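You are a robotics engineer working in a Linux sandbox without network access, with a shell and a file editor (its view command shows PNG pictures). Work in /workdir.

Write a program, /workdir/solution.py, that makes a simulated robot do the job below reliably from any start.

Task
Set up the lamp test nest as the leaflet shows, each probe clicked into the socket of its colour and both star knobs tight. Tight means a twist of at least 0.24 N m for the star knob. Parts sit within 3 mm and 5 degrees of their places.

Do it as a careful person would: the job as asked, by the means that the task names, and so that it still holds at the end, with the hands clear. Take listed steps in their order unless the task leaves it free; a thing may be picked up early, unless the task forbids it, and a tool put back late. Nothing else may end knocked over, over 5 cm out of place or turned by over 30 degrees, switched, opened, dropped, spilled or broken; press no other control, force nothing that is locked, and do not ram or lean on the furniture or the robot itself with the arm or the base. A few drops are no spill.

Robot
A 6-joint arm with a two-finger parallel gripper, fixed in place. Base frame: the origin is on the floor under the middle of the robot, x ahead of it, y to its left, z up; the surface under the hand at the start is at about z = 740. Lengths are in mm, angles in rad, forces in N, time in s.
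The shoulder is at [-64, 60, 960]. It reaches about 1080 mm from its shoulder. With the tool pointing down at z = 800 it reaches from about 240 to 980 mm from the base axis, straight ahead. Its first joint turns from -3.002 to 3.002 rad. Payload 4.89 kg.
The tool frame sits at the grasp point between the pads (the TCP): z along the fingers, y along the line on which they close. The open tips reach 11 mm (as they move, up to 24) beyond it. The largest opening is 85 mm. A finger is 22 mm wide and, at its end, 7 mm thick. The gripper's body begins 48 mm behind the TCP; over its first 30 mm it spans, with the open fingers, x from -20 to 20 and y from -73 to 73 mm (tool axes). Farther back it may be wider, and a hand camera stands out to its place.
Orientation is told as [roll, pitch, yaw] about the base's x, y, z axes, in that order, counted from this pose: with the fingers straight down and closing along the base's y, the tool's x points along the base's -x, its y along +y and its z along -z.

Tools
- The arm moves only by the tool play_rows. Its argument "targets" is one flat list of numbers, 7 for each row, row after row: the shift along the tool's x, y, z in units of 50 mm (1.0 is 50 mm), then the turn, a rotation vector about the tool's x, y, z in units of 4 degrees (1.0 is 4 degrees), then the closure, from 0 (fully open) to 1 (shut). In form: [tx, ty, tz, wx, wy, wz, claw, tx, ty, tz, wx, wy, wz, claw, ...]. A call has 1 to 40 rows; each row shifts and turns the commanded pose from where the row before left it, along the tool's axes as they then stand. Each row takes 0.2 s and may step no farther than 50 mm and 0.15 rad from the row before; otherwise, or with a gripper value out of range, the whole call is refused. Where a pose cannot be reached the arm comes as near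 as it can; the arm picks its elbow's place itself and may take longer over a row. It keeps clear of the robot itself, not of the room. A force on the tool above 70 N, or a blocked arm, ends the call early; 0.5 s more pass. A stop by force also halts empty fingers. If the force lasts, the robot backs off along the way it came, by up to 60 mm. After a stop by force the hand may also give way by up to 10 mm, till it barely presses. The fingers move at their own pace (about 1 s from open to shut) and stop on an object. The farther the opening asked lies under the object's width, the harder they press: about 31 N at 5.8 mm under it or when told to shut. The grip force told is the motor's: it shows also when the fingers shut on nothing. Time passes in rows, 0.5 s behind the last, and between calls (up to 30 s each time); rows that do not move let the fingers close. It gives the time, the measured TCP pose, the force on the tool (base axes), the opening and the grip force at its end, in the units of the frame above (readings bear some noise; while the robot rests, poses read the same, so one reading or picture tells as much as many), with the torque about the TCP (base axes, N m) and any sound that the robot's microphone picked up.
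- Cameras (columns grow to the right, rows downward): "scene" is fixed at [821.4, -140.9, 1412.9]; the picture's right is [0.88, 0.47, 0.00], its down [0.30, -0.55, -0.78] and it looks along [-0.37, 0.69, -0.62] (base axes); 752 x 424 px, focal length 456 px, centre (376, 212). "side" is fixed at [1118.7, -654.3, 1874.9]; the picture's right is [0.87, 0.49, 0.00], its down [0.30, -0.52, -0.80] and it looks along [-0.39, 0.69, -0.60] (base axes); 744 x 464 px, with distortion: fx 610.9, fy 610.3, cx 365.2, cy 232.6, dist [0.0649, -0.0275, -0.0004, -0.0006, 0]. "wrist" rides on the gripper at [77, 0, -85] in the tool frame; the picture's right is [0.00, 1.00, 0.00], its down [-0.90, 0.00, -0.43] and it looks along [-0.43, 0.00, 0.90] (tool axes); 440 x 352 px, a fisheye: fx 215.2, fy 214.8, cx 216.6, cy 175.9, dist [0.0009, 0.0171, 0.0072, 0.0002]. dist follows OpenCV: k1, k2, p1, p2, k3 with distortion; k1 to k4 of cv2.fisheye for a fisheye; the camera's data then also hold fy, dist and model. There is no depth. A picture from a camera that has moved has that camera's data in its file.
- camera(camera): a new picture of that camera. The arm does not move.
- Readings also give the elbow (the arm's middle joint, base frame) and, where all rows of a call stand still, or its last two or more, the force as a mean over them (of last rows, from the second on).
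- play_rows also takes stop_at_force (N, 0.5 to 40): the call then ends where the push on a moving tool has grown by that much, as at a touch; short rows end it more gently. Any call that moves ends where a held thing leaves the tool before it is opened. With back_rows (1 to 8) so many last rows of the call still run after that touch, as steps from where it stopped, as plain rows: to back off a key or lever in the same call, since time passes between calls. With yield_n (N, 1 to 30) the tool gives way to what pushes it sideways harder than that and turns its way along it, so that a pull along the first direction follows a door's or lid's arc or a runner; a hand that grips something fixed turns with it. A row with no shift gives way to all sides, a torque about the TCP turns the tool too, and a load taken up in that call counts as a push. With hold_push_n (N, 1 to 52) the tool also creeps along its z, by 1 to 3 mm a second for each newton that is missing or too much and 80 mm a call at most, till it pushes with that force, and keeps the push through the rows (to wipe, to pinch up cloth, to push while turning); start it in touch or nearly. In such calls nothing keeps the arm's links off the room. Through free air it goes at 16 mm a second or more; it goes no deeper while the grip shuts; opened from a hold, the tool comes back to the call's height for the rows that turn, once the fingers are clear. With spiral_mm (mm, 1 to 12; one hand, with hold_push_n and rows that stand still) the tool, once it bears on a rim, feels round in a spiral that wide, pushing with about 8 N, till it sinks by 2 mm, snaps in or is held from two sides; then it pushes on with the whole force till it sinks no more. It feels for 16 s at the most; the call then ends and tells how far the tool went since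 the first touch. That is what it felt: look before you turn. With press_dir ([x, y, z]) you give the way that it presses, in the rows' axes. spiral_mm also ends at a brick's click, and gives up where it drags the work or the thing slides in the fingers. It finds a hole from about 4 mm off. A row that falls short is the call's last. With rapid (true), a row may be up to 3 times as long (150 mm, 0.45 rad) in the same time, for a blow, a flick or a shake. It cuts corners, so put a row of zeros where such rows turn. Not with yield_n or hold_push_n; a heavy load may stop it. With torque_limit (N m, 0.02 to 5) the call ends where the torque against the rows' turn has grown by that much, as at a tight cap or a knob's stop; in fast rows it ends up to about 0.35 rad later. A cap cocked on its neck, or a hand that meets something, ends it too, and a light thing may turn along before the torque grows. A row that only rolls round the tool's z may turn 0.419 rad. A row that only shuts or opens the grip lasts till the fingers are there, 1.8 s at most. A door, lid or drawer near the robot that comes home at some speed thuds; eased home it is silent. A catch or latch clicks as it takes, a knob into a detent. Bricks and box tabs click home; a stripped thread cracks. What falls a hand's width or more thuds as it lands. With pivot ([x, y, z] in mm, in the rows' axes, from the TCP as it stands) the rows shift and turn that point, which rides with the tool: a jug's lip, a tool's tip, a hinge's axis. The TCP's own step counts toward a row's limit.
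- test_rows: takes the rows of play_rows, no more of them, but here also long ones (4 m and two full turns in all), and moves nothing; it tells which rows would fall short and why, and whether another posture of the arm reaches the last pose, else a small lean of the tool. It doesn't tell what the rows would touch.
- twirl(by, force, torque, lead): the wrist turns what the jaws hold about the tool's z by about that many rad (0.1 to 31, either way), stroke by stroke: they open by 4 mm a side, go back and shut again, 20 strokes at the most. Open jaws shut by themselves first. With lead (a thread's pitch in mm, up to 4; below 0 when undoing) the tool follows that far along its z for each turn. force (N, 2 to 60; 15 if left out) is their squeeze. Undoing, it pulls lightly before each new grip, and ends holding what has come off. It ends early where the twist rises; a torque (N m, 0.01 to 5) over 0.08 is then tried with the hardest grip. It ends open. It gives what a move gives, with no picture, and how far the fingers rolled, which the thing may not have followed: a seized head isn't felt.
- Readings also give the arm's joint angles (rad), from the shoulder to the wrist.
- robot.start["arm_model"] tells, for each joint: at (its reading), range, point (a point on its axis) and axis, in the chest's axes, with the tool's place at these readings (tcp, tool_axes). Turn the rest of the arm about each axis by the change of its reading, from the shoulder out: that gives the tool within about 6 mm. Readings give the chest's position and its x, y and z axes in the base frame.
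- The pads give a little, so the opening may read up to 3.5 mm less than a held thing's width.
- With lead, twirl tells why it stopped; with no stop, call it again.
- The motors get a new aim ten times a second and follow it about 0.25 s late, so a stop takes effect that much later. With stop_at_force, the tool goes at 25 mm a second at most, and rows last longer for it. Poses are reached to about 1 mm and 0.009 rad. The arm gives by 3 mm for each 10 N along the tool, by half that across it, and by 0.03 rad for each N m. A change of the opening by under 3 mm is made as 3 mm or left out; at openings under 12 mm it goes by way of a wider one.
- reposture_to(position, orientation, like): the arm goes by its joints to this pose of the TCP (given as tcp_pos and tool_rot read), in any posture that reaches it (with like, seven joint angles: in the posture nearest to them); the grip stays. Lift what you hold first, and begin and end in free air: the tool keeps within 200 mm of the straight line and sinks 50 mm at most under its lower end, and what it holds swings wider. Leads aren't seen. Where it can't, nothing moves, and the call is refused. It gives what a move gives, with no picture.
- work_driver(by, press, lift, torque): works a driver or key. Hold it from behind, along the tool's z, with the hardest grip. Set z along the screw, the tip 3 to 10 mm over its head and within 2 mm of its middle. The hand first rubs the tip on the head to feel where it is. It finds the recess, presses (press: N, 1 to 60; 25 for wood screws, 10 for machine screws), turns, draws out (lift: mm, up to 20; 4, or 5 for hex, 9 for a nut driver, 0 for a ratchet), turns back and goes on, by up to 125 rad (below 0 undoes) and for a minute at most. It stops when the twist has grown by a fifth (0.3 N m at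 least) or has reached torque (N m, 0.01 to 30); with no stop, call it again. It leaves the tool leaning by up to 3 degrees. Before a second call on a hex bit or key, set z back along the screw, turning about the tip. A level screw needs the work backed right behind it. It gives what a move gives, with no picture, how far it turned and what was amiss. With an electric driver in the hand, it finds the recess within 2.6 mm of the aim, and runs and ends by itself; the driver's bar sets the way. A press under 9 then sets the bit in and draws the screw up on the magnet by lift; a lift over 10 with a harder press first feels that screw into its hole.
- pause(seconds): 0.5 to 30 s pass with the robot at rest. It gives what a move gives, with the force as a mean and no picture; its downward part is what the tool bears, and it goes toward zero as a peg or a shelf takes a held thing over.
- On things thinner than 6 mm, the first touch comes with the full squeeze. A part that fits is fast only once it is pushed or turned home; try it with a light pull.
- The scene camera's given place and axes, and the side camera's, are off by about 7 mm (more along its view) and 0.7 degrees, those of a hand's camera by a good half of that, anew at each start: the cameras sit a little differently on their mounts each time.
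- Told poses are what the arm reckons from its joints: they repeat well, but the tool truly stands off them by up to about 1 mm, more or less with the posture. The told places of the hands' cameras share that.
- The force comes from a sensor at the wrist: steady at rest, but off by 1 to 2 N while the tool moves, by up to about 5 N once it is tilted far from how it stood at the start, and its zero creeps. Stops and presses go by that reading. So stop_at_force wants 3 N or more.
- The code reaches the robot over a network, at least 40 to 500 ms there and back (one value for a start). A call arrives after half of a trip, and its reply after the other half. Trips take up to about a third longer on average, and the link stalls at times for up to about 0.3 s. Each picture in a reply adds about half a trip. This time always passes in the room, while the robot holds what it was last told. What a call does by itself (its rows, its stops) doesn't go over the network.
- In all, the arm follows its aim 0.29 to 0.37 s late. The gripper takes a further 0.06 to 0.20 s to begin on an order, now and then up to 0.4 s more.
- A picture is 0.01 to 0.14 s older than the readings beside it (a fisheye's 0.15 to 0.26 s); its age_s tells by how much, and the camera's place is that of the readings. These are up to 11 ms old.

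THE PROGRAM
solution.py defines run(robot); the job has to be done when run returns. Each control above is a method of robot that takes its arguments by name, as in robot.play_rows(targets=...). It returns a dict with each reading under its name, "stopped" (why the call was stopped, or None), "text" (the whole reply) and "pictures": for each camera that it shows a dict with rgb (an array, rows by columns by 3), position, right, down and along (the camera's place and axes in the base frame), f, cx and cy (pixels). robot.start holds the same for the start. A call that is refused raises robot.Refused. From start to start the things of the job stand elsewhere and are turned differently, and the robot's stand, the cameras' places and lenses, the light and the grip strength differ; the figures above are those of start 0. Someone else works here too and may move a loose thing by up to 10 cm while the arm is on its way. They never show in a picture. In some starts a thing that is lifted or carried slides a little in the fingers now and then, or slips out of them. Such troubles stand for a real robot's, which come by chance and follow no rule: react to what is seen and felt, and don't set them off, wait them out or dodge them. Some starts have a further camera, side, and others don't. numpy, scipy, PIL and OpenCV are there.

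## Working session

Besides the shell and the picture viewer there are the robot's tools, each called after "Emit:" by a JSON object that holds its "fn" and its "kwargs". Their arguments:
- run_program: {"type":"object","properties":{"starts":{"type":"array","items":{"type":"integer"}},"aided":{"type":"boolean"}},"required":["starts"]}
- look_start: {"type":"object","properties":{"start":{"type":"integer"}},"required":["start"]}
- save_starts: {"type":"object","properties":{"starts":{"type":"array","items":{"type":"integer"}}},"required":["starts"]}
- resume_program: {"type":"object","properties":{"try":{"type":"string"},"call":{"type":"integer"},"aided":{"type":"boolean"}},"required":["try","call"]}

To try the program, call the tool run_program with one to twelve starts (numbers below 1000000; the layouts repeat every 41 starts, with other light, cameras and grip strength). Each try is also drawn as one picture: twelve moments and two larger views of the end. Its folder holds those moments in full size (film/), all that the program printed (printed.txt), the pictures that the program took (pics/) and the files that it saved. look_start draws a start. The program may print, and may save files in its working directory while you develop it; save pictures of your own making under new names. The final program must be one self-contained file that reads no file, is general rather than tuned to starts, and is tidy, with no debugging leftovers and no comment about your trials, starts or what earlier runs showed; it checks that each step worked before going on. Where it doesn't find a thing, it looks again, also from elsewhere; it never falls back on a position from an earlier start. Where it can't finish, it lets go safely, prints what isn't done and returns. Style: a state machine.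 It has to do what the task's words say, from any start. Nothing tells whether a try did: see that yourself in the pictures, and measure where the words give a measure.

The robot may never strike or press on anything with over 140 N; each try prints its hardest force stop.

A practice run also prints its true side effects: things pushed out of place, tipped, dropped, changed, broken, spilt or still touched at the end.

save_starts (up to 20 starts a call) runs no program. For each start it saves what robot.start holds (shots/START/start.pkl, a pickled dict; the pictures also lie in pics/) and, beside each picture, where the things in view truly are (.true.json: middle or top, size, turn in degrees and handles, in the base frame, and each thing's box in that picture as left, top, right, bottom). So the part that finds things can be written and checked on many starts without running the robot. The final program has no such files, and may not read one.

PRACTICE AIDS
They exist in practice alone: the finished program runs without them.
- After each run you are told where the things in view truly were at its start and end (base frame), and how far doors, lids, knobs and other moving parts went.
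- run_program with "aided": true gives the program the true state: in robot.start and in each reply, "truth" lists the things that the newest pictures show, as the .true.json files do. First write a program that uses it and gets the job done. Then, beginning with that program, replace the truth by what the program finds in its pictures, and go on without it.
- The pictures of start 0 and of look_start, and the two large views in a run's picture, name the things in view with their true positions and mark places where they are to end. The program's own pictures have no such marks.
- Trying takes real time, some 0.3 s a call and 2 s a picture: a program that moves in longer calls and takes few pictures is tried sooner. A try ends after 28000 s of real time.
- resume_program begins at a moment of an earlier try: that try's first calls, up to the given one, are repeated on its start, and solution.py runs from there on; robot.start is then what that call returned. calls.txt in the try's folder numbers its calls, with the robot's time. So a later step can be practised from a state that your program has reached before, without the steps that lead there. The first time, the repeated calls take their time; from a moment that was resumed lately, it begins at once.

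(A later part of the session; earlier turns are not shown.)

```bash
cd /workdir && sed -n 1,480p solution.py
```

```text
"""Sets up the lamp test nest: probes, rest posts, jaws and star knobs, in the leaflet's order."""

import collections
import functools
import itertools
import math

import cv2
import numpy as np
from scipy.optimize import linear_sum_assignment
from scipy.spatial import ConvexHull
from scipy.spatial.transform import Rotation

FULL_OPENING = 85.0
BENCH_HEIGHT = 740.0
ARM_ERROR = (0.4, 0.4, 0.4, 0.0015, 0.0015, 0.0015)


# ---------------------------------------------------------------- geometry

X, Y, Z = UPRIGHT = np.eye(3)
FINGERS_DOWN = np.diag([-1.0, 1.0, -1.0])


def first(items):
    return items[0]


def unit(v):
    return v / max(np.linalg.norm(v), 1e-12)


def spin(rotvec):
    return cv2.Rodrigues(np.asarray(rotvec, float))[0]


def rotvec_of(R):
    return Rotation.from_matrix(R).as_rotvec()


def heading(angle):
    return np.array([math.cos(angle), math.sin(angle), 0.0])


def bearing(v):
    return math.atan2(v[1], v[0])


def wrap(angle):
    return (angle + math.pi) % (2 * math.pi) - math.pi


def swing(a, b):
    """The smallest rotation vector that takes direction a to direction b."""
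    axis = np.cross(a, b)
    return unit(axis) * math.atan2(np.linalg.norm(axis), a @ b)


def span(a, b):
    """Distance on the bench's plane."""
    return math.hypot(a[0] - b[0], a[1] - b[1])


def hand(yaw, lean=0.0):
    """Tool axes with the camera behind the heading yaw; a positive lean swings the fingers ahead."""
    return spin(Z * yaw) @ spin(-Y * lean) @ FINGERS_DOWN


def level_axes(R):
    """Upright axes whose y is the line on which the fingers close."""
    x = unit(np.cross(R[:, 1], Z))
    return np.array([x, np.cross(Z, x), Z]).T


def lean_of(R):
    """How far the fingers point from straight down, in degrees."""
    return math.degrees(math.acos(np.clip(-R[2, 2], -1, 1)))


class Pose:
    def __init__(self, p, R=None):
        self.p = np.array(p, float)
        self.R = np.eye(3) if R is None else np.array(R, float)

    def __matmul__(self, other):
        return Pose(self.p + self.R @ other.p, self.R @ other.R)

    def __call__(self, points):
        return np.asarray(points, float) @ self.R.T + self.p

    def inv(self):
        return Pose(-self.R.T @ self.p, self.R.T)

    def local(self, points):
        return (np.asarray(points, float) - self.p) @ self.R

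    def shifted(self, by):
        return Pose(self.p + by, self.R)

    def at_height(self, z):
        return Pose([self.p[0], self.p[1], z], self.R)

    def nudged(self, step):
        """Shifted by step[:3] and turned about its own origin by step[3:]."""
        return Pose(self.p + step[:3], spin(step[3:]) @ self.R)


# ---------------------------------------------------------------- shapes

class Solid:
    """The convex hull of some corners."""

    def __init__(self, corners, paint=""):
        self.corners, self.paint = np.array(corners, float), paint
        planes = np.unique(ConvexHull(self.corners).equations.round(6), axis=0)
        self.normals, self.offsets = planes[:, :3], planes[:, 3]

    def distance(self, points):
        return (points @ self.normals.T + self.offsets).max(1)

    def entry(self, eye, rays):
        """How far along each ray the solid begins; infinite for a ray that misses it."""
        slope = self.normals @ rays.T + 1e-12
        reach = -(self.normals @ eye + self.offsets)[:, None] / slope
        near, far = np.where(slope < 0, reach, 0).max(0), np.where(slope > 0, reach, np.inf).min(0)
        return np.where(near < far, near, np.inf)

    def skin(self, spacing):
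        """Points spread over the surface, corners and edges included."""
        points = []
        for a, b, c in self.corners[ConvexHull(self.corners).simplices]:
            n = math.ceil(max(np.linalg.norm(b - a), np.linalg.norm(c - a), np.linalg.norm(c - b)) / spacing * 2)
            i, j = np.triu_indices(n + 1)
            points.append(a + np.outer(i, b - a) / n + np.outer(j - i, c - a) / n)
        points = np.vstack(points)
        points = points[np.argsort(-np.linalg.norm(points - self.corners.mean(0), axis=1))]
        return points[np.unique(np.floor(points / spacing), axis=0, return_index=True)[1]]


def box(x, y, z, paint=""):
    return Solid([[a, b, c] for a in x for b in y for c in z], paint)


def rod(radius, z, paint="", at=(0.0, 0.0)):
    """A cylinder along z."""
    return Solid([heading(k * math.pi / 12) * radius + [*at, end] for k in range(24) for end in z], paint)


class Kind:
    """A sort of thing and the ways it can rest; a shiny one shows other paints when lying or inverted."""

    def __init__(self, name, solids, rests=(UPRIGHT,), lying=None, inverted=None, turned=False, count=1):
        self.name, self.solids, self.turned, self.count = name, solids, turned, count
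        self.looks = {1: solids, 0: lying or solids, -1: inverted or solids}
        self.corners = np.vstack([solid.corners for solid in solids])
        self.radius = np.linalg.norm(self.corners, axis=1).max()
        self.rests = [self.rest(R) for R in rests]
        self.paints = sorted({solid.paint for look in self.looks.values() for solid in look} - {""})

    def rest(self, R):
        """Its pose on the level z = 0 when turned so."""
        return Pose(-Z * (self.corners @ R[2]).min(), R)

    def skin(self):
        return np.vstack([solid.skin(4.0) for solid in self.solids])


class Thing:
    def __init__(self, kind, pose):
        self.kind, self.pose = kind, pose

    @property
    def solids(self):
        return self.kind.looks[int(self.pose.R[2, 2] / 0.85)]

    def on_side(self):
        """Whether it shows the look that it has when lying."""
        return self.solids is self.kind.looks[0]

    def distance(self, points, within):
        """The least distance of the points from the thing, told exactly only up to within."""
        points = self.pose.local(points)
        for solid in self.kind.solids:
            low, high = solid.corners.min(0) - max(within, 0), solid.corners.max(0) + max(within, 0)
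            near = points[((points > low) & (points < high)).all(1)]
            if len(near):
                within = min(within, solid.distance(near).min())
        return within


Sight = collections.namedtuple("Sight", "depth owner piece paint")


def cast(eye, rays, things):
    """What each ray meets first: its distance, the thing's and the solid's number (else -1) and the paint."""
    depth, paint = np.full(len(rays), np.inf), np.full(len(rays), "", "U6")
    owner, piece = np.full(len(rays), -1), np.full(len(rays), -1)
    for number, thing in enumerate(things):
        off = thing.pose.p - eye
        near = np.flatnonzero(off @ off - np.maximum(rays @ off, 0) ** 2 < thing.kind.radius ** 2)
        if len(near):
            local_eye, local_rays = thing.pose.local(eye), rays[near] @ thing.pose.R
            for index, solid in enumerate(thing.solids):
                reach = solid.entry(local_eye, local_rays)
                nearer = reach < depth[near]
                hit = near[nearer]
                depth[hit], owner[hit], piece[hit], paint[hit] = reach[nearer], number, index, solid.paint
    return Sight(depth, owner, piece, paint)


def tip_reach(opening):
    """How far the fingertips stand beyond the TCP; they swing on links 57.5 mm long."""
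    return math.sqrt(57.5 ** 2 - (opening / 2 - 5.5) ** 2) - 32.9


@functools.lru_cache(maxsize=None)
def fingers(opening):
    """The pads, the fingers' backs and their links, in the tool's frame."""
    gap, tip = opening / 2, tip_reach(opening)
    elbow = 56 + opening / 5
    sections = [
        (11, [(gap, tip), (gap + 7.5, tip), (gap, tip - 39), (gap + 7.5, tip - 39)]),
        (8, [(gap + 7, tip - 10), (gap + 14, tip - 14), (gap + 15, tip - 40), (gap + 7, tip - 40)]),
        (15, [(gap + 1, tip - 38), (gap + 14, tip - 36), (gap + 31, tip - 46), (gap + 31, tip - 56),
              (gap + 1, tip - 50)]),
        (20, [(gap + 1, tip - 40), (gap + 13, tip - 40), (gap + 31, tip - 50), (elbow, -64), (elbow, -92), (7, -80)])]
    return Kind("fingers", [Solid([[x, side * y, z] for x in (-half, half) for y, z in outline], "black")
                            for half, outline in sections for side in (-1, 1)])


WRIST = [box((-30, 30), (-44, 44), (-100, -62)), rod(42, (-200, -82)), box((-52, -30), (-18, 18), (-122, -78)),
         box((30, 85), (-16, 16), (-128, -100)), box((62, 102), (-17, 17), (-120, -76))]


# ---------------------------------------------------------------- the kit

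PLATE_THICK = 16.0
COLOURS = ("blue", "yellow", "green")
SOCKETS = ((-34.0, 28.0), (0.0, 28.0), (34.0, 28.0))
BUSHES = ((-52.0, -24.0), (52.0, -24.0))
DOWELS = ((-112.0, 0.0), (112.0, 0.0))
STUDS = ((-140.0, 0.0), (140.0, 0.0))


def plate_kind(colours):
    """Its frame lies in the middle of its top, y toward the sockets."""
    return Kind("plate", [box((-171.7, 171.7), (-61.45, 61.45), (-0.2, 0), "white"),
                          box((-171.5, 171.5), (-61.25, 61.25), (-PLATE_THICK, -0.2))]
                + [rod(7.8, (0, 15), colour, at) for colour, at in zip(colours, SOCKETS)]
                + [rod(10, (0, 15), at=at) for at in BUSHES]
                + [rod(2.5, (0, 11), at=at) for at in DOWELS] + [rod(3.5, (0, 24), at=at) for at in STUDS])


def rack_kind(name, half, radius, sleeves):
    return Kind(name, [box((-20, 20), (-half, half), (0, 10), "black")]
                + [rod(radius, (10, 25), "black", (0, y)) for y in sleeves])


def tipped(degrees, about=Y):
    return spin(about * math.radians(degrees))


LEAFLET = Kind("leaflet",
               [Solid([[x, y, z] for x in (-210, 210) for y, z in ((0, 0), (135, 265), (135.5, 265))], "white"),
                Solid([[x, y, z] for x in (-209, 209) for y, z in ((1, 0), (136, 264), (193, 0))])])
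RACKS = [rack_kind("probe rack", 70, 6.5, (-48, 0, 48)), rack_kind("post rack", 50, 9, (-28, 28))]
PROBES = {colour: Kind(colour + " probe",
                       [rod(7, (-7, 15), colour), rod(2.5, (-21, -7), "gold"), rod(2, (15, 21), "gold")],
                       [tipped(90), UPRIGHT], turned=True) for colour in COLOURS}
POST = Kind("rest post", [rod(10, (15, 19), "red"), rod(10, (-5, 15)), rod(5, (-19, -5))],
            [UPRIGHT, tipped(90), tipped(180)], turned=True, count=2,
            lying=[rod(10, (14.3, 19), "red"), rod(7.5, (-5, 15), "white"), rod(3.7, (-18.5, -5), "white"),
                   rod(10, (14.2, 14.3)), rod(7.6, (-5.1, -5)), rod(3.8, (-18.6, -18.5))],
            inverted=[rod(10, (-5.1, -5), "white"), rod(5, (-19.1, -19), "white"), rod(5, (-19, -5)),
                      rod(9.9, (-5, 15)), rod(9.9, (15, 19), "red")])
JAW = Kind("nest jaw", [box((-40, 40), (-22, 22), (-25, -13), "orange")]
           + [Solid([[x, side * y, z] for x, y in ((24, 0), (24, 22), (40, 22), (34.5, 0)) for z in (-13, 25)],
                    "orange") for side in (-1, 1)],
           [UPRIGHT, tipped(90), tipped(90, X), tipped(-90, X), tipped(-149.3)], count=2)
KNOB = Kind("star knob", [rod(15.7, (11.3, 11.5), "grey"), rod(3.4, (11.5, 11.55), "hole"),
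                          rod(16.5, (-1.7, 10.5)), rod(8, (-11.5, -1.7))],
            [UPRIGHT, tipped(52), tipped(90), tipped(180)], turned=True, count=2,
            lying=[rod(16.2, (-1.7, 11.5), "black"), rod(6.5, (-11.5, -1.7), "white"), rod(3.4, (11.5, 11.55), "hole")],
            inverted=[rod(15.7, (-2.7, -2.5), "grey"), rod(8.8, (-11.5, -11.4), "white"),
                      rod(4, (-11.55, -11.5), "hole"), rod(16.5, (-2.5, 11.5)), rod(8, (-11.4, -2.7))])
LOOSE_KINDS = [*RACKS, JAW, KNOB, POST, *PROBES.values()]

# across: the line on which the fingers close; bite: how far the fingertips pass the centre;
# contacts: where the pads can touch, a point to the millimetre, halfway between them;
# seats: whether the part can be put into its seat by this grip.
Grip = collections.namedtuple("Grip", "across width centre bite contacts cost seats")


def line(*stations):
    return np.vstack([np.linspace(a, b, round(math.dist(a, b)) + 1) for a, b in zip(stations, stations[1:])])


GRIPS = {
    **dict.fromkeys(PROBES.values(), [
        Grip(Y, 14, (0, 0, 4), 10, line((0, 0, -7), (0, 0, 15)), 0, True),
        Grip(Y, 5, (0, 0, -16), 6, line((0, 0, -21), (0, 0, -8)), 1.8, False),
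        Grip(Z, 42, (0, 0, 0), 6, np.zeros((10, 3)), 2.5, False)]),
    POST: [Grip(Y, 20, (0, 0, 7), 9, line((0, 0, -5), (0, 0, 19)), 0, True),
           Grip(Y, 10, (0, 0, -14), 8, line((0, 0, -19), (0, 0, -6)), 1.8, False),
           Grip(Z, 38, (0, 0, 0), 8, np.zeros((10, 3)), 2.5, False)],
    JAW: [Grip(Y, 44, (24, 0, -8), 13, line((14, 0, -19), (29, 0, -19), (29, 0, 5)), 0, True),
          Grip(Y, 44, (32, 0, 12), 12, line((32, 0, 0), (32, 0, 25)), 0.6, True),
          Grip(X, 14.5, (31, 0, 12), 12, line((31, 0, 0), (31, 0, 25)), 1.2, True),
          Grip(Y, 44, (-28, 0, -19), 8, line((-40, 0, -19), (-16, 0, -19)), 2.5, False),
          Grip(Z, 12, (-24, 0, -19), 2, line((-40, 0, -19), (-24, 0, -19), (-24, 22, -19), (-24, -22, -19)),
               2.5, False)],
    KNOB: [Grip(Y, 33.5, (0, 0, 4), 6, np.repeat(line((0, 0, -3), (0, 0, 11)), 2, axis=0), 0, True)],
}

# pose: where the part ends, in the plate's frame; lead_in: how far above that it first meets the plate's fittings;
# caught: between which heights above it the part stands once it has found its way; lean: the most the hand may lean.
Seat = collections.namedtuple("Seat", "kind pose lead_in caught lean")


def leaflet_steps(colours):
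    """The seats to fill, step by step."""
    probes = [Seat(PROBES[colour], Pose([*at, 22]), 14, (2, 8), 50) for colour, at in zip(colours, SOCKETS)]
    return [[probes[1], probes[0], probes[2]],
            [Seat(POST, Pose([*at, 20]), 14, (-4, 6), 50) for at in BUSHES],
            [Seat(JAW, Pose([-120, 0, 25]), 24, (-5, 5), 36),
             Seat(JAW, Pose([120, 0, 25], tipped(180, Z)), 24, (-5, 5), 36)],
            [Seat(KNOB, Pose([*at, 23.5]), 12, (3.5, 10), 3) for at in STUDS]]


# ---------------------------------------------------------------- the arm

class Setback(Exception):
    """A step did not work out; the state machine decides how to go on."""


class Kinematics:
    """The arm's chain, from robot.start["arm_model"]."""

    def __init__(self, start):
        model = start["arm_model"]
        chest = Pose(start["chest position"], np.array(start["chest axes"]).T)
        self.live = [i for i, (low, high) in enumerate(model["range"]) if high > low]
        self.at = np.array(model["at"])[self.live]
        self.range = np.array(model["range"])[self.live]
        self.points = chest(np.array(model["point"])[self.live])
        self.axes = np.array([unit(chest.R @ model["axis"][i]) for i in self.live])
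        self.tool = chest @ Pose(model["tcp"], Rotation.from_matrix(np.array(model["tool_axes"]).T).as_matrix())
        self.foot = self.points[0]
        self.wrist = (self.tool.p - self.points[4]) @ self.tool.R[:, 2]
        self.offset = (self.tool.p - self.wrist * self.tool.R[:, 2] - self.foot) @ self.axes[1]
        self.start_ahead, self.start_yaw = self.ahead(self.tool), self.split(self.tool)[1]

    def forward(self, q):
        """The tool's pose, and each joint's point and axis."""
        R, p, points, axes = np.eye(3), np.zeros(3), [], []
        for point, axis, turn in zip(self.points, self.axes, q - self.at):
            points.append(p + R @ point)
            axes.append(R @ axis)
            R = R @ spin(axis * turn)
            p = points[-1] - R @ point
        return Pose(p, R) @ self.tool, np.array(points), np.array(axes)

    def solve(self, pose, q=None):
        """Joint angles that reach the pose with room to spare, near q or the start's posture; else None."""
        if q is None:
            q = self.at.copy()
            q[0] += self.ahead(pose) - self.start_ahead
            q[5] += self.ahead(pose) - self.start_ahead - self.split(pose)[1] + self.start_yaw
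        for _ in range(16):
            tool, points, axes = self.forward(q)
            error = np.r_[pose.p - tool.p, 300 * cv2.Rodrigues(pose.R @ tool.R.T)[0].ravel()]
            if np.linalg.norm(error) < 0.5:
                within = (q > self.range[:, 0] + 0.06).all() and (q < self.range[:, 1] - 0.06).all()
                return q if within and q[2] > 0.35 and math.sin(q[4]) > 0.3 else None
            J = np.vstack([np.cross(axes, tool.p - points).T, 300 * axes.T])
            step = np.linalg.solve(J.T @ J + 30 * np.eye(6), J.T @ error)
            q = q + step * min(1.0, 0.4 / np.abs(step).max())
        return None

    def links(self, q):
        """Points along the middle of the forearm and the wrist."""
        tool, points, _ = self.forward(q)
        joints = [points[2], points[3], points[4], tool.p - self.wrist * tool.R[:, 2]]
        return np.vstack([np.linspace(a, b, 8) for a, b in zip(joints, joints[1:])])

    def ahead(self, pose):
        """The bearing of the arm's plane."""
        out = pose.p - self.wrist * pose.R[:, 2] - self.foot
        return bearing(out) - math.asin(np.clip(self.offset / math.hypot(*out[:2]), -1, 1))

    def split(self, pose):
        """The tool's lean (a rotation vector) and its yaw, counted so that the wrist stays in its range."""
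        lean, ahead = swing(-Z, pose.R[:, 2]), self.ahead(pose)
        return lean, ahead + wrap(bearing(-(spin(-lean) @ pose.R)[:, 0]) - ahead)

    def between(self, a, b, stride, turn):
        """Poses along the straight way from a to b."""
        (lean_a, yaw_a), (lean_b, yaw_b) = self.split(a), self.split(b)
        angle = abs(yaw_b - yaw_a) + np.linalg.norm(lean_b - lean_a)
        count = max(1, math.ceil(np.linalg.norm(b.p - a.p) / stride), math.ceil(angle / turn))
        return [Pose(a.p + t * (b.p - a.p), spin(lean_a + t * (lean_b - lean_a)) @ hand(yaw_a + t * (yaw_b - yaw_a)))
                for t in np.arange(1, count + 1) / count]


def closure_for(width):
    return float(np.clip(1 - width / FULL_OPENING, 0, 1))


class Arm:
    """Moves in the base frame, on top of the robot's rows."""

    def __init__(self, robot):
        self.robot = robot
        self.kin = Kinematics(robot.start)
        self.heard = ""
        self.read(robot.start)
        self.aim, self.settled = self.pose, 1
        self.closure = closure_for(self.opening)

    def read(self, reply):
        self.pose = Pose(reply["tcp_pos"], Rotation.from_euler("xyz", reply["tool_rot"]).as_matrix() @ FINGERS_DOWN)
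        self.q = np.array(reply["joint angles"])[self.kin.live]
        self.opening = reply["opening"]
        self.stopped = reply["stopped"] or ""
        self.heard += " " + str(reply.get("heard", ""))

    def call(self, control, **options):
        """Runs a control that chooses its own way; the aim is then where the tool stands."""
        self.read(getattr(self.robot, control)(**options))
        self.aim, self.settled = self.pose, 1

    def rows(self, poses):
        rows, last = [], self.aim
        for pose in poses:
            step = last.inv() @ pose
            rows += [*(step.p / 50), *(rotvec_of(step.R) / math.radians(4)), self.closure]
            last = pose
        return [float(value) for value in rows]

    def follow(self, poses, **guard):
        """Plays the poses; false if the robot stopped on the way."""
        for begin in range(0, len(poses), 40):
            batch, start = poses[begin:begin + 40], self.aim
            self.read(self.robot.play_rows(targets=self.rows(batch), **guard))
            end = batch[-1]
            miss = end.inv() @ self.pose
            if self.stopped or np.linalg.norm(miss.p) > 3:
                way = unit(end.p - start.p)
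                on_line = Pose(start.p + way * ((self.pose.p - start.p) @ way), start.R)
                straight = np.linalg.norm(on_line.p - self.pose.p) < 2.5 and np.allclose(start.R, end.R, atol=1e-3)
                self.aim, self.settled = (on_line, self.settled) if straight else (self.pose, 1)
                if self.stopped:
                    return False
            elif np.linalg.norm(end.p - start.p) > 8 and not guard:
                self.settled += 1
                self.aim = end @ Pose(miss.p / self.settled, spin(rotvec_of(miss.R) / self.settled))
            else:
                self.aim = end
        return True

    def move(self, *stations, stride=36.0, turn=0.12):
        """A free move through the stations, eased at its end."""
        poses, last = [], self.aim
        for station in stations:
            poses += self.kin.between(last, station, stride, turn)
            last = station
        before = poses[-2] if len(poses) > 1 else self.aim
        poses[-1:] = self.kin.between(before, last, stride / 2, turn / 2) + [last]
        if not self.follow(poses):
            raise Setback("the arm was stopped on its way: " + self.stopped)

    def feel(self, goal, force, stride=5.0):
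        """A guarded straight move; true if the tool touched something before the goal."""
        return not self.follow(self.kin.between(self.aim, goal, stride, 0.05), stop_at_force=force)

    def press(self, way, force, seconds=1.0, **options):
        """Pushes along a direction of the base frame with a steady force."""
        still = self.rows([self.aim] * math.ceil(seconds / 0.2))
        self.call("play_rows", targets=still, hold_push_n=force, press_dir=(way @ self.aim.R).tolist(), **options)
```

```bash
cd /workdir && sed -n 480,940p solution.py
```

```text
        self.call("play_rows", targets=still, hold_push_n=force, press_dir=(way @ self.aim.R).tolist(), **options)

    def set_opening(self, width):
        self.closure = closure_for(width)
        self.follow([self.aim])

    def clicked(self):
        return "snap" in self.heard or "click" in self.heard

    def twirl(self, by, torque, lead):
        """Screws on what the fingers hold; true once the twist has risen to the torque. The fingers end open."""
        self.call("twirl", by=by, torque=torque, lead=lead)
        self.closure = closure_for(self.opening)
        return "rose to the torque" in self.stopped


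# ---------------------------------------------------------------- pictures

def hue(low, high, saturation):
    return lambda h, s, v: ((h - low) % 360 < high - low) & (s > saturation) & (s * v > 7)


PAINTS = {
    "mat": hue(158, 196, 0.2),
    "vivid": hue(0, 360, 0.2),
    "blue": hue(203, 250, 0.27),
    "green": hue(95, 156, 0.24),
    "yellow": hue(37, 85, 0.33),
    "gold": hue(25, 115, 0.15),
    "orange": hue(15, 38, 0.45),
    "red": hue(-20, 13, 0.4),
    "white": lambda h, s, v: (s < 0.2) & (v > 70),
    "grey": lambda h, s, v: (s < 0.2) & (v > 30) & (v < 130),
    "hole": lambda h, s, v: v < 0.8 * cv2.blur(v, (19, 19)),
    "black": lambda h, s, v: ((s < 0.22) & (v < 115)) | (v < np.clip(0.75 * cv2.blur(v, (51, 51)), 32, 56)),
}
LOOKALIKES = {"grey": ["black"], "black": ["grey"], "yellow": ["gold"], "gold": ["yellow"]}
MAT_COLOUR = np.array([58.0, 100.0, 98.0], np.float32)


def alike(paints, paint):
    """Which of the paints could be taken for that one."""
    return np.isin(paints, LOOKALIKES.get(paint, []) + [paint])


def balanced(rgb):
    """Takes out exposure and colour cast, by the bench's green mat."""
    red, green, blue = rgb[::3, ::3].reshape(-1, 3).T
    mat = (green > 1.3 * red) & (green > 30) & (np.abs(blue - 0.96 * green) < 0.2 * green)
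    if mat.sum() < 300:
        return rgb
    return rgb * (MAT_COLOUR / np.median([red[mat], green[mat], blue[mat]], axis=1)).astype(np.float32)


def sample(image, pixels, method=cv2.INTER_LINEAR):
    """An image's values at a grid of pixels."""
    return cv2.remap(image, np.asarray(pixels, np.float32), None, method)


class View:
    """A picture with its camera's model; one from the wrist also knows where the fingers are."""

    def __init__(self, picture, tool=None, opening=None, mount=None):
        axes = np.array([picture["right"], picture["down"], picture["along"]]).T
        self.pose = tool @ mount if mount else Pose(picture["position"], Rotation.from_matrix(axes).as_matrix())
        self.focal = np.array([picture["f"], picture.get("fy", picture["f"])])
        self.centre = np.array([picture["cx"], picture["cy"]])
        self.fisheye = picture.get("model") == "fisheye"
        self.dist = np.array(picture.get("dist", [0.0] * 5), float)
        self.tool, self.hand = tool, [Thing(fingers(round(opening)), tool)] if tool else []
        self.rgb = cv2.GaussianBlur(balanced(np.asarray(picture["rgb"], np.float32)), (0, 0), 0.7)
        self.hsv = cv2.split(cv2.cvtColor(self.rgb, cv2.COLOR_RGB2HSV))
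        self.masks = {}
        rows, columns = np.indices(self.rgb.shape[:2])
        field = (rows > 1) & (columns > 1) & (rows < rows.max() - 1) & (columns < columns.max() - 1)
        if self.fisheye:
            field &= np.hypot(columns - self.centre[0], rows - self.centre[1]) < 1.02 * self.focal[0]
            field &= rows < self.centre[1] + 0.58 * self.focal[1]
        self.field = field.astype(np.float32)

    def shows(self, paint):
        """Ones at the pixels of that paint."""
        if paint not in self.masks:
            self.masks[paint] = PAINTS[paint](*self.hsv) * self.field
        return self.masks[paint]

    def project(self, points, pose=None):
        q = (pose or self.pose).local(np.reshape(points, (-1, 3)))
        off = np.hypot(q[:, 0], q[:, 1]) + 1e-9
        angle, k = np.arctan2(off, q[:, 2]), self.dist
        if self.fisheye:
            a = np.minimum(angle, 1.5) ** 2
            radius = angle * (1 + a * (k[0] + a * (k[1] + a * (k[2] + a * k[3]))))
        else:
            radius = np.tan(np.minimum(angle, 1.3))
            a = np.minimum(radius, 1.0) ** 2
            radius = radius * (1 + a * (k[0] + a * k[1]))
        return q[:, :2] * (radius / off)[:, None] * self.focal + self.centre

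    def rays(self, pixels):
        pixels = np.array(pixels, float).reshape(-1, 1, 2)
        K = np.array([[self.focal[0], 0, self.centre[0]], [0, self.focal[1], self.centre[1]], [0, 0, 1]])
        flat = (cv2.fisheye if self.fisheye else cv2).undistortPoints(pixels, K, self.dist).reshape(-1, 2)
        rays = np.c_[flat, np.ones(len(flat))] @ self.pose.R.T
        return rays / np.linalg.norm(rays, axis=1)[:, None]

    def on_level(self, pixels, z):
        rays = self.rays(pixels)
        return self.pose.p + rays * (z - self.pose.p[2]) / np.minimum(rays[:, 2:], -1e-6)

    def scale(self, point):
        """Pixels to the millimetre at a point."""
        return self.focal[0] / np.linalg.norm(point - self.pose.p)

    def rim(self, corners):
        """Which corners, in order and back to the first, bound a convex solid as the camera sees it."""
        rays = corners - self.pose.p
        q = rays @ spin(swing(Z, unit((rays / np.linalg.norm(rays, axis=1)[:, None]).mean(0))))
        flat = q[:, :2] / np.maximum(q[:, 2:], 1e-3)
        order = cv2.convexHull(flat.astype(np.float32), returnPoints=False).ravel()
        return np.r_[order, order[0]]

    def silhouette(self, things, grow, paints=None):
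        """The pixels that the things cover, or their solids of some paints."""
        mask = np.zeros(self.field.shape, np.uint8)
        t = np.arange(6)[:, None] / 6
        for thing in things:
            for solid in thing.solids:
                if paints is None or solid.paint in paints:
                    corners = thing.pose(solid.corners)
                    ring = corners[self.rim(corners)][:, None]
                    outline = self.project(ring[:-1] * (1 - t) + ring[1:] * t)
                    cv2.fillPoly(mask, [np.round(outline * 16).astype(np.int32)], 1, shift=4)
        return cv2.dilate(mask, np.ones((2 * grow + 1,) * 2, np.uint8)) > 0


class Chart:
    """A top-down map of a level, put together from pictures."""

    def __init__(self, frame, u, v, cell):
        self.frame, self.cell, self.corner = frame, cell, np.array([u[0], v[0]], float)
        grid = np.stack(np.meshgrid(np.arange(*u, cell), np.arange(*v, cell)), -1)
        self.shape = grid.shape[:2]
        self.points = frame(np.c_[grid.reshape(-1, 2), np.zeros(grid.size // 2)])

    def cells(self, points):
        """The rows and columns that points lie over."""
        cells = np.round((self.frame.local(points)[:, :2] - self.corner) / self.cell).astype(int)
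        return tuple(cells[:, ::-1].clip(0, np.array(self.shape) - 1).T)

    def shares(self, views, z, paints, hidden=()):
        """For each paint the share of the views that show it at each cell, and the weight of those views."""
        points = np.c_[self.points[:, :2], np.full(len(self.points), z)]
        total, sums = np.zeros(self.shape), np.zeros((len(paints),) + self.shape)
        for view in views:
            pixels = view.project(points).reshape(self.shape + (2,))
            reach = np.linalg.norm(points - view.pose.p, axis=1).reshape(self.shape)
            weight = sample(view.field * ~view.silhouette([*view.hand, *hidden], 4), pixels)
            weight *= (view.focal[0] / reach * (view.pose.p[2] - z) / reach) ** 3
            total += weight
            sums += [weight * sample(view.shows(paint), pixels) for paint in paints]
        return sums / (total + 1e-6), total

    def match(self, layers, z):
        """Slides and turns a pattern, given as layers of (map, points, weight); gives the best score and its pose."""
        half, found = int(max(np.linalg.norm(points, axis=1).max() for _, points, _ in layers) / self.cell) + 2, []
        for yaw in np.radians(np.arange(0, 360, 5)):
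            score = 0
            for layer, points, weight in layers:
                kernel = np.zeros((2 * half + 1,) * 2, np.float32)
                cells = np.round(points @ spin(Z * yaw)[:2, :2].T / self.cell).astype(int) + half
                np.add.at(kernel, (cells[:, 1], cells[:, 0]), weight / len(points))
                score = score + cv2.filter2D(layer.astype(np.float32), -1, kernel, borderType=cv2.BORDER_CONSTANT)
            found.append((score.max(), Pose([*self.points[score.argmax(), :2], z], self.frame.R @ spin(Z * yaw))))
        return max(found, key=first)


def patch(u, v, step=2.0):
    """Points that fill a rectangle."""
    grid = np.meshgrid(np.arange(u[0], u[1] + 0.1, step), np.arange(v[0], v[1] + 0.1, step))
    return np.stack(grid, -1).reshape(-1, 2)


def border(half_u, half_v, gap, width):
    """Points in a band round a rectangle."""
    points = patch((-half_u - gap - width, half_u + gap + width), (-half_v - gap - width, half_v + gap + width))
    return points[(np.abs(points) > [half_u + gap, half_v + gap]).any(1)]


# ---------------------------------------------------------------- fitting outlines

class Trace:
    """The points of a thing's outline that a view should show, and the edges found within reach pixels of them."""

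    def __init__(self, view, thing, others, reach):
        self.view = view
        points, pixels, normals, pieces = self.outline(thing)
        paints = np.array([solid.paint for solid in thing.solids])[pieces]
        inner, outer = pixels - 0.8 * normals, pixels + 2 * normals
        due = (sample(view.field, np.stack([inner, outer])) > 0.9).all(0)
        n = len(due)
        rays = view.rays(np.vstack([inner, outer]).clip(0, view.field.shape[::-1]))
        sight = cast(view.pose.p, rays, [thing, *others, *view.hand])
        due &= (sight.owner[:n] == 0) & (sight.piece[:n] == pieces)
        found, offsets = np.zeros(n, bool), np.zeros(n)
        for paint in set(paints):
            due &= (paints != paint) | ~alike(sight.paint[n:], paint)
            these = due & (paints == paint)
            if these.any():
                found[these], offsets[these] = self.edges(pixels[these], normals[these], paint, reach)
        self.whole, self.due = n, due.sum()
        self.points, self.normals, self.offsets = points[found], normals[found], offsets[found]
        self.pixels = pixels[found] + self.offsets[:, None] * self.normals

    def outline(self, thing):
        """Points on the painted solids' rims, with their pixels, outward normals and solids."""
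        points, pieces = [], []
        for piece, solid in enumerate(thing.solids):
            if solid.paint:
                ring = solid.corners[self.view.rim(thing.pose(solid.corners))]
                way = np.r_[0, np.cumsum(np.linalg.norm(np.diff(ring, axis=0), axis=1))]
                count = int(np.clip(way[-1] * self.view.scale(thing.pose.p) / 2, 8, 240))
                at = (np.arange(count) + 0.5) / count * way[-1] + np.array([[0.0], [-0.3], [0.3]])
                points.append(np.stack([np.interp(at, way, axis) for axis in ring.T], -1))
                pieces += [piece] * count
        points = np.hstack(points)
        pixels, before, after = self.view.project(thing.pose(points)).reshape(3, -1, 2)
        normals = (after - before)[:, ::-1] * [1, -1]
        return points[0], pixels, normals / (np.linalg.norm(normals, axis=1)[:, None] + 1e-9), np.array(pieces)

    def edges(self, pixels, normals, paint, reach):
        """Along each normal, the strongest step that has the paint on its inner side only."""
        steps = np.arange(-round(2 * reach) - 6, round(2 * reach) + 7) / 2
        grid = pixels[:, None] + steps[:, None] * normals[:, None]
        slope = np.linalg.norm(np.gradient(sample(self.view.rgb, grid, cv2.INTER_CUBIC), axis=1), axis=2)
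        painted, field = sample(self.view.shows(paint), grid), sample(self.view.field, grid)
        k = np.arange(6, len(steps) - 6)
        inside = np.maximum(painted[:, k - 2], painted[:, k - 4])
        outside = np.minimum(painted[:, k + 4], painted[:, k + 6])
        peak = (slope[:, k] >= slope[:, k - 1]) & (slope[:, k] > slope[:, k + 1]) & (field[:, k + 6] > 0.9)
        merit = peak * (inside > 0.5) * (outside < 0.5) * slope[:, k] * np.exp(-(steps[k] / reach) ** 2)
        row, best = np.arange(len(grid)), k[merit.argmax(1)]
        before, top, after = (slope[row, best + d] for d in (-1, 0, 1))
        return merit.max(1) > 0.7, steps[best] + 0.25 * (before - after) / (before - 2 * top + after - 1e-6)

    def misses(self, pose, camera=None):
        return ((self.view.project(pose(self.points), camera) - self.pixels) * self.normals).sum(1)


def adjust(misses, x, spread, tolerance):
    """Robust least squares on misses(x), in pixels; each unknown is expected within its spread of zero."""
    for _ in range(3):
        r = misses(x)
        J = np.array([misses(x + step) - r for step in np.diag(spread * 1e-3)]) * 1e3
        weighted = J / (1 + (r / tolerance) ** 2)
        x = x - spread * np.linalg.solve(weighted @ J.T + np.eye(len(x)), weighted @ r + x / spread)
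    return x


def fit(thing, views, others, spread, reach, axes=UPRIGHT):
    """The thing moved onto its edges, which lie within reach mm; spread tells how free it is along and about axes."""
    def moved(x):
        return thing.pose.nudged(np.r_[axes @ x[:3], axes @ x[3:]])

    x = np.zeros(6)
    for share in (1.0, 0.6, 0.35, 0.2, 0.1):
        ranges = [float(np.clip(share * reach * view.scale(thing.pose.p), 2, 25)) for view in views]
        traces = [Trace(view, Thing(thing.kind, moved(x)), others, span_px) for view, span_px in zip(views, ranges)]
        x = adjust(lambda x: np.concatenate([trace.misses(moved(x)) for trace in traces]), x,
                   np.array(spread, float), 0.3 * max(ranges))
    return Thing(thing.kind, moved(x))


def agreement(thing, views, others):
    """The share of the thing's visible outline that the views bear out, and the share that is visible."""
    traces = [Trace(view, thing, others, 2) for view in views]
    due = sum(trace.due for trace in traces)
    borne = sum(np.exp(-(trace.offsets / 1.5) ** 2).sum() for trace in traces)
    return borne / max(due, 1), due / sum(trace.whole for trace in traces)


# ---------------------------------------------------------------- finding the plate and the leaflet

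def spot_plate(views, level):
    """The plate's rough pose: a white oblong on the mat with a row of coloured sockets."""
    chart = Chart(Pose(np.zeros(3)), (-500, 1200), (-1100, 1200), 5.0)
    for view in views:
        (white, mat), _ = chart.shares([view], level + PLATE_THICK, ["white", "mat"])
        colours, _ = chart.shares([view], level + PLATE_THICK + 10, COLOURS)
        layers = [(white, patch((-165, 165), (-55, 55), 5), 0.4), (mat, border(172, 62, 8, 16), 0.4),
                  (cv2.dilate(colours.max(0), np.ones((3, 3))), np.array(SOCKETS), 0.2)]
        score, pose = chart.match(layers, level + PLATE_THICK)
        if score > 0.78:
            return pose
    return None


def spot_leaflet(views, plate, level):
    """The leaflet, by the long white foot of its face."""
    chart = Chart(plate.pose, (-750, 750), (-550, 550), 5.0)
    (white, mat), _ = chart.shares(views, level, ["white", "mat"], [plate])
    ends = np.vstack([patch((-245, -220), (-10, 15), 5), patch((220, 245), (-10, 15), 5)])
    score, pose = chart.match([(white, patch((-200, 200), (6, 21), 5), 0.45),
                               (mat, patch((-205, 205), (-21, -6), 5), 0.35), (mat, ends, 0.2)], level)
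    return fit(Thing(LEAFLET, pose), views, [plate], (20, 20, 1, 0.003, 0.003, 0.1), 25) if score > 0.7 else None


def socket_colours(views, plate):
    """Which colour each socket has."""
    tops = plate([[u + du, v + dv, 15] for u, v in SOCKETS for du, dv in ((5, 0), (-5, 0), (0, 5), (0, -5))])
    votes = [sum(sample(view.shows(colour), view.project(tops).reshape(3, 4, 2)).sum(1) for view in views)
             for colour in COLOURS]
    return [COLOURS[i] for i in linear_sum_assignment(np.transpose(votes), maximize=True)[1]]


def calibrate(views, plate, mount):
    """Finds the plate and the wrist camera's mount together; the arm may stand a little off in each view."""
    spread = np.r_[30, 30, 5, 0.002, 0.002, 0.1, 3, 3, 3, 0.01, 0.01, 0.01, np.tile(ARM_ERROR, len(views))]

    def cameras(x):
        return [(view.tool @ mount.nudged(x[6:12])).nudged(error) for view, error in zip(views, x[12:].reshape(-1, 6))]

    def misses(x):
        pose = plate.pose.nudged(x[:6])
        return np.concatenate([trace.misses(pose, camera) for trace, camera in zip(traces, cameras(x))])

    x = np.zeros(len(spread))
    for reach in (25, 14, 8, 4, 2, 2):
        for view, camera in zip(views, cameras(x)):
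            view.pose = camera
        traces = [Trace(view, Thing(plate.kind, plate.pose.nudged(x[:6])), [], reach) for view in views]
        x = adjust(misses, x, spread, 0.3 * reach)
    return Thing(plate.kind, plate.pose.nudged(x[:6])), mount.nudged(x[6:12])


# ---------------------------------------------------------------- recognising a loose thing

RESTING = (8, 8, 0.4, 0.008, 0.008, 0.4)
LEANING = (8, 8, 6, 0.35, 0.35, 0.4)
SETTLED = (2, 2, 2, 0.1, 0.1, 0.1)
SEATED = (2, 2, 4, 0.02, 0.02, 0.05)
SURE = 0.6


class Window:
    """A coarse grid of rays round a place in a view, and what it shows that other things don't account for."""

    def __init__(self, view, place, radius, cells, kind, others):
        self.view, self.kind = view, kind
        self.centre, self.step = view.project(place)[0], radius * view.scale(place) / cells
        steps = np.arange(-cells, cells + 1) * self.step
        pixels = np.stack(np.meshgrid(steps, steps), -1) + self.centre
        self.rays = view.rays(pixels.clip(0, view.field.shape[::-1])).reshape(len(steps), len(steps), 3)
        self.behind = self.sight([*view.hand, *others])
        self.field = sample(view.field, pixels)
        shown = self.field * (self.behind.depth > np.linalg.norm(place - view.pose.p) - kind.radius)
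        bare = (self.behind.owner >= 0) & (self.behind.paint == "")
        self.evidence = {paint: (2 * sample(view.shows(paint), pixels) - 1) * shown
                         * ~alike(self.behind.paint, paint) * ~(bare & (paint == "white")) for paint in kind.paints}
        self.ground = np.where(self.behind.owner >= len(view.hand), self.field, sample(view.shows("vivid"), pixels))

    def sight(self, things, margin=0):
        rays = self.rays[margin:len(self.rays) - margin, margin:len(self.rays) - margin]
        return Sight(*(layer.reshape(rays.shape[:2]) for layer in cast(self.view.pose.p, rays.reshape(-1, 3), things)))

    def support(self, thing):
        """How much of the thing's paint is seen, less how much is missing, in square millimetres."""
        sight, area = self.sight([thing]), (self.step / self.view.scale(thing.pose.p)) ** 2
        in_front = sight.depth < self.behind.depth + 3
        return area * sum(signs[in_front & (sight.paint == paint)].sum() for paint, signs in self.evidence.items())

    def framed(self, thing):
        """The share of the ground round the thing that shows the mat, a coloured part or something known."""
        inside = (self.sight([thing]).owner == 0).astype(np.uint8)
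        ring = cv2.dilate(inside, np.ones((7, 7))) > cv2.dilate(inside, np.ones((3, 3)))
        return self.ground[ring].sum() / max(self.field[ring].sum(), 0.6 * ring.sum(), 1)

    def slide(self, pose, margin):
        """The best level shift of a pose that begins in the window's middle, as (score, pose)."""
        paints, score = self.sight([Thing(self.kind, pose)], margin).paint, np.zeros((2 * margin + 1,) * 2)
        for paint in sorted(set(paints.flat) - {""}):
            inside, evidence = (paints == paint).astype(np.float32), self.evidence[paint]
            ring = cv2.dilate(inside, np.ones((3, 3))) - inside
            score += cv2.matchTemplate(evidence, inside, cv2.TM_CCORR)
            score -= cv2.matchTemplate(evidence.clip(0), ring, cv2.TM_CCORR)
        shift = np.array(np.unravel_index(score.argmax(), score.shape))[::-1] - margin
        return score.max(), Pose(self.view.on_level(self.centre + shift * self.step, pose.p[2])[0], pose.R)


class Scrutiny:
    """Weighs, by some views, the poses that a thing of one kind could have near a place."""

    def __init__(self, kind, place, views, others, level):
        self.kind, self.place, self.views, self.others, self.level = kind, place, views, others, level
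        self.windows = [Window(view, place, 2.2 * kind.radius, 26, kind, others) for view in views]
        self.reach = 2.5 * kind.radius
        self.near = [other for other in others if other.distance(place[None], self.reach) < self.reach]

    def support(self, thing):
        return sum(window.support(thing) for window in self.windows)

    def gap(self, thing):
        """How far the thing stands from its neighbours, up to 20 mm; below zero where it sinks into one."""
        skin = thing.pose(self.kind.skin)
        return min([other.distance(skin, 20) for other in self.near], default=20)

    def height(self, thing):
        return thing.pose(self.kind.corners)[:, 2].min() - self.level

    def propped(self, thing):
        """Whether the thing bears on another one, and sinks into nothing."""
        return -3.5 < self.gap(thing) < 3 and self.height(thing) > -3.5

    def outlines(self, view):
        """For each way of resting, the poses that match one view best, as (number of the rest, pose)."""
        window, found = Window(view, self.place, 2 * self.kind.radius, 28, self.kind, self.others), []
        for number, rest in enumerate(self.kind.rests):
            middle = view.on_level(window.centre, self.level + rest.p[2])[0]
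            yaws = [0] if self.kind.turned and abs(rest.R[2, 2]) > 0.99 else np.radians(np.arange(0, 360, 15))
            tried = [window.slide(Pose(middle, spin(Z * yaw) @ rest.R), 12) for yaw in yaws]
            scores = np.array([score for score, _ in tried])
            peaks = [tried[i] for i in np.flatnonzero(scores >= np.maximum(np.roll(scores, 1), np.roll(scores, -1)))]
            found += [(score, number, pose) for score, pose in sorted(peaks, key=first, reverse=True)[:2]]
        best = max(found, key=first)[0]
        return [(number, pose) for score, number, pose in found if score > 0 and (score > 0.45 * best or number == 0)]

    def guesses(self):
        """Likely poses on the mat or on top of a neighbour, as (doubt, thing); rare rests are doubted."""
        guesses = []
        for view in self.views[:1 if self.kind in RACKS else 2]:
            for number, pose in self.outlines(view):
                toward = (view.pose.p - pose.p) / (view.pose.p - pose.p)[2]
                flat, *raised = (Thing(self.kind, pose.shifted(toward * lift)) for lift in (0, 10, PLATE_THICK, 22, 28))
                guess = max([flat, *filter(self.propped, raised)], key=self.support)
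                if not any(np.linalg.norm(guess.pose.p - old.pose.p) < 4 and np.trace(pose.R.T @ old.pose.R) > 2.85
                           for _, old in guesses):
                    guesses.append((0.08 * (number > 0), guess))
        return guesses

    def tumbled(self, thing, dice):
        """The thing nudged at random, in ever smaller steps, to where it shows best and just touches something."""
        middle = Pose(self.kind.solids[0].corners.mean(0))
        spread = np.r_[[0.3 * self.kind.radius] * 3, [0.45] * 3]
        weight = 0.008 * len(self.views) * self.kind.radius ** 2

        def merit(trial):
            return self.support(trial) - weight * max(abs(min(self.gap(trial), self.height(trial))) - 1, 0)

        best = merit(thing)
        for size in np.geomspace(1, 0.08, 350):
            trial = Thing(self.kind, (thing.pose @ middle).nudged(dice.normal(size=6) * spread * size) @ middle.inv())
            best, thing = max((best, thing), (merit(trial), trial), key=first)
        return thing

    def rated(self, accounts):
        """The best of some (doubt, thing), as (sureness, thing): its outline is borne out and its paints are seen."""
        rated, areas = [], [self.support(thing) for _, thing in accounts]
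        for (doubt, thing), area in zip(accounts, areas):
            share, visible = agreement(thing, self.views, self.others)
            most = max(rival for rival, (_, other) in zip(areas, accounts) if other.on_side() == thing.on_side())
            doubt += 0.5 * min(1 - area / max(most, 1), 2)
```

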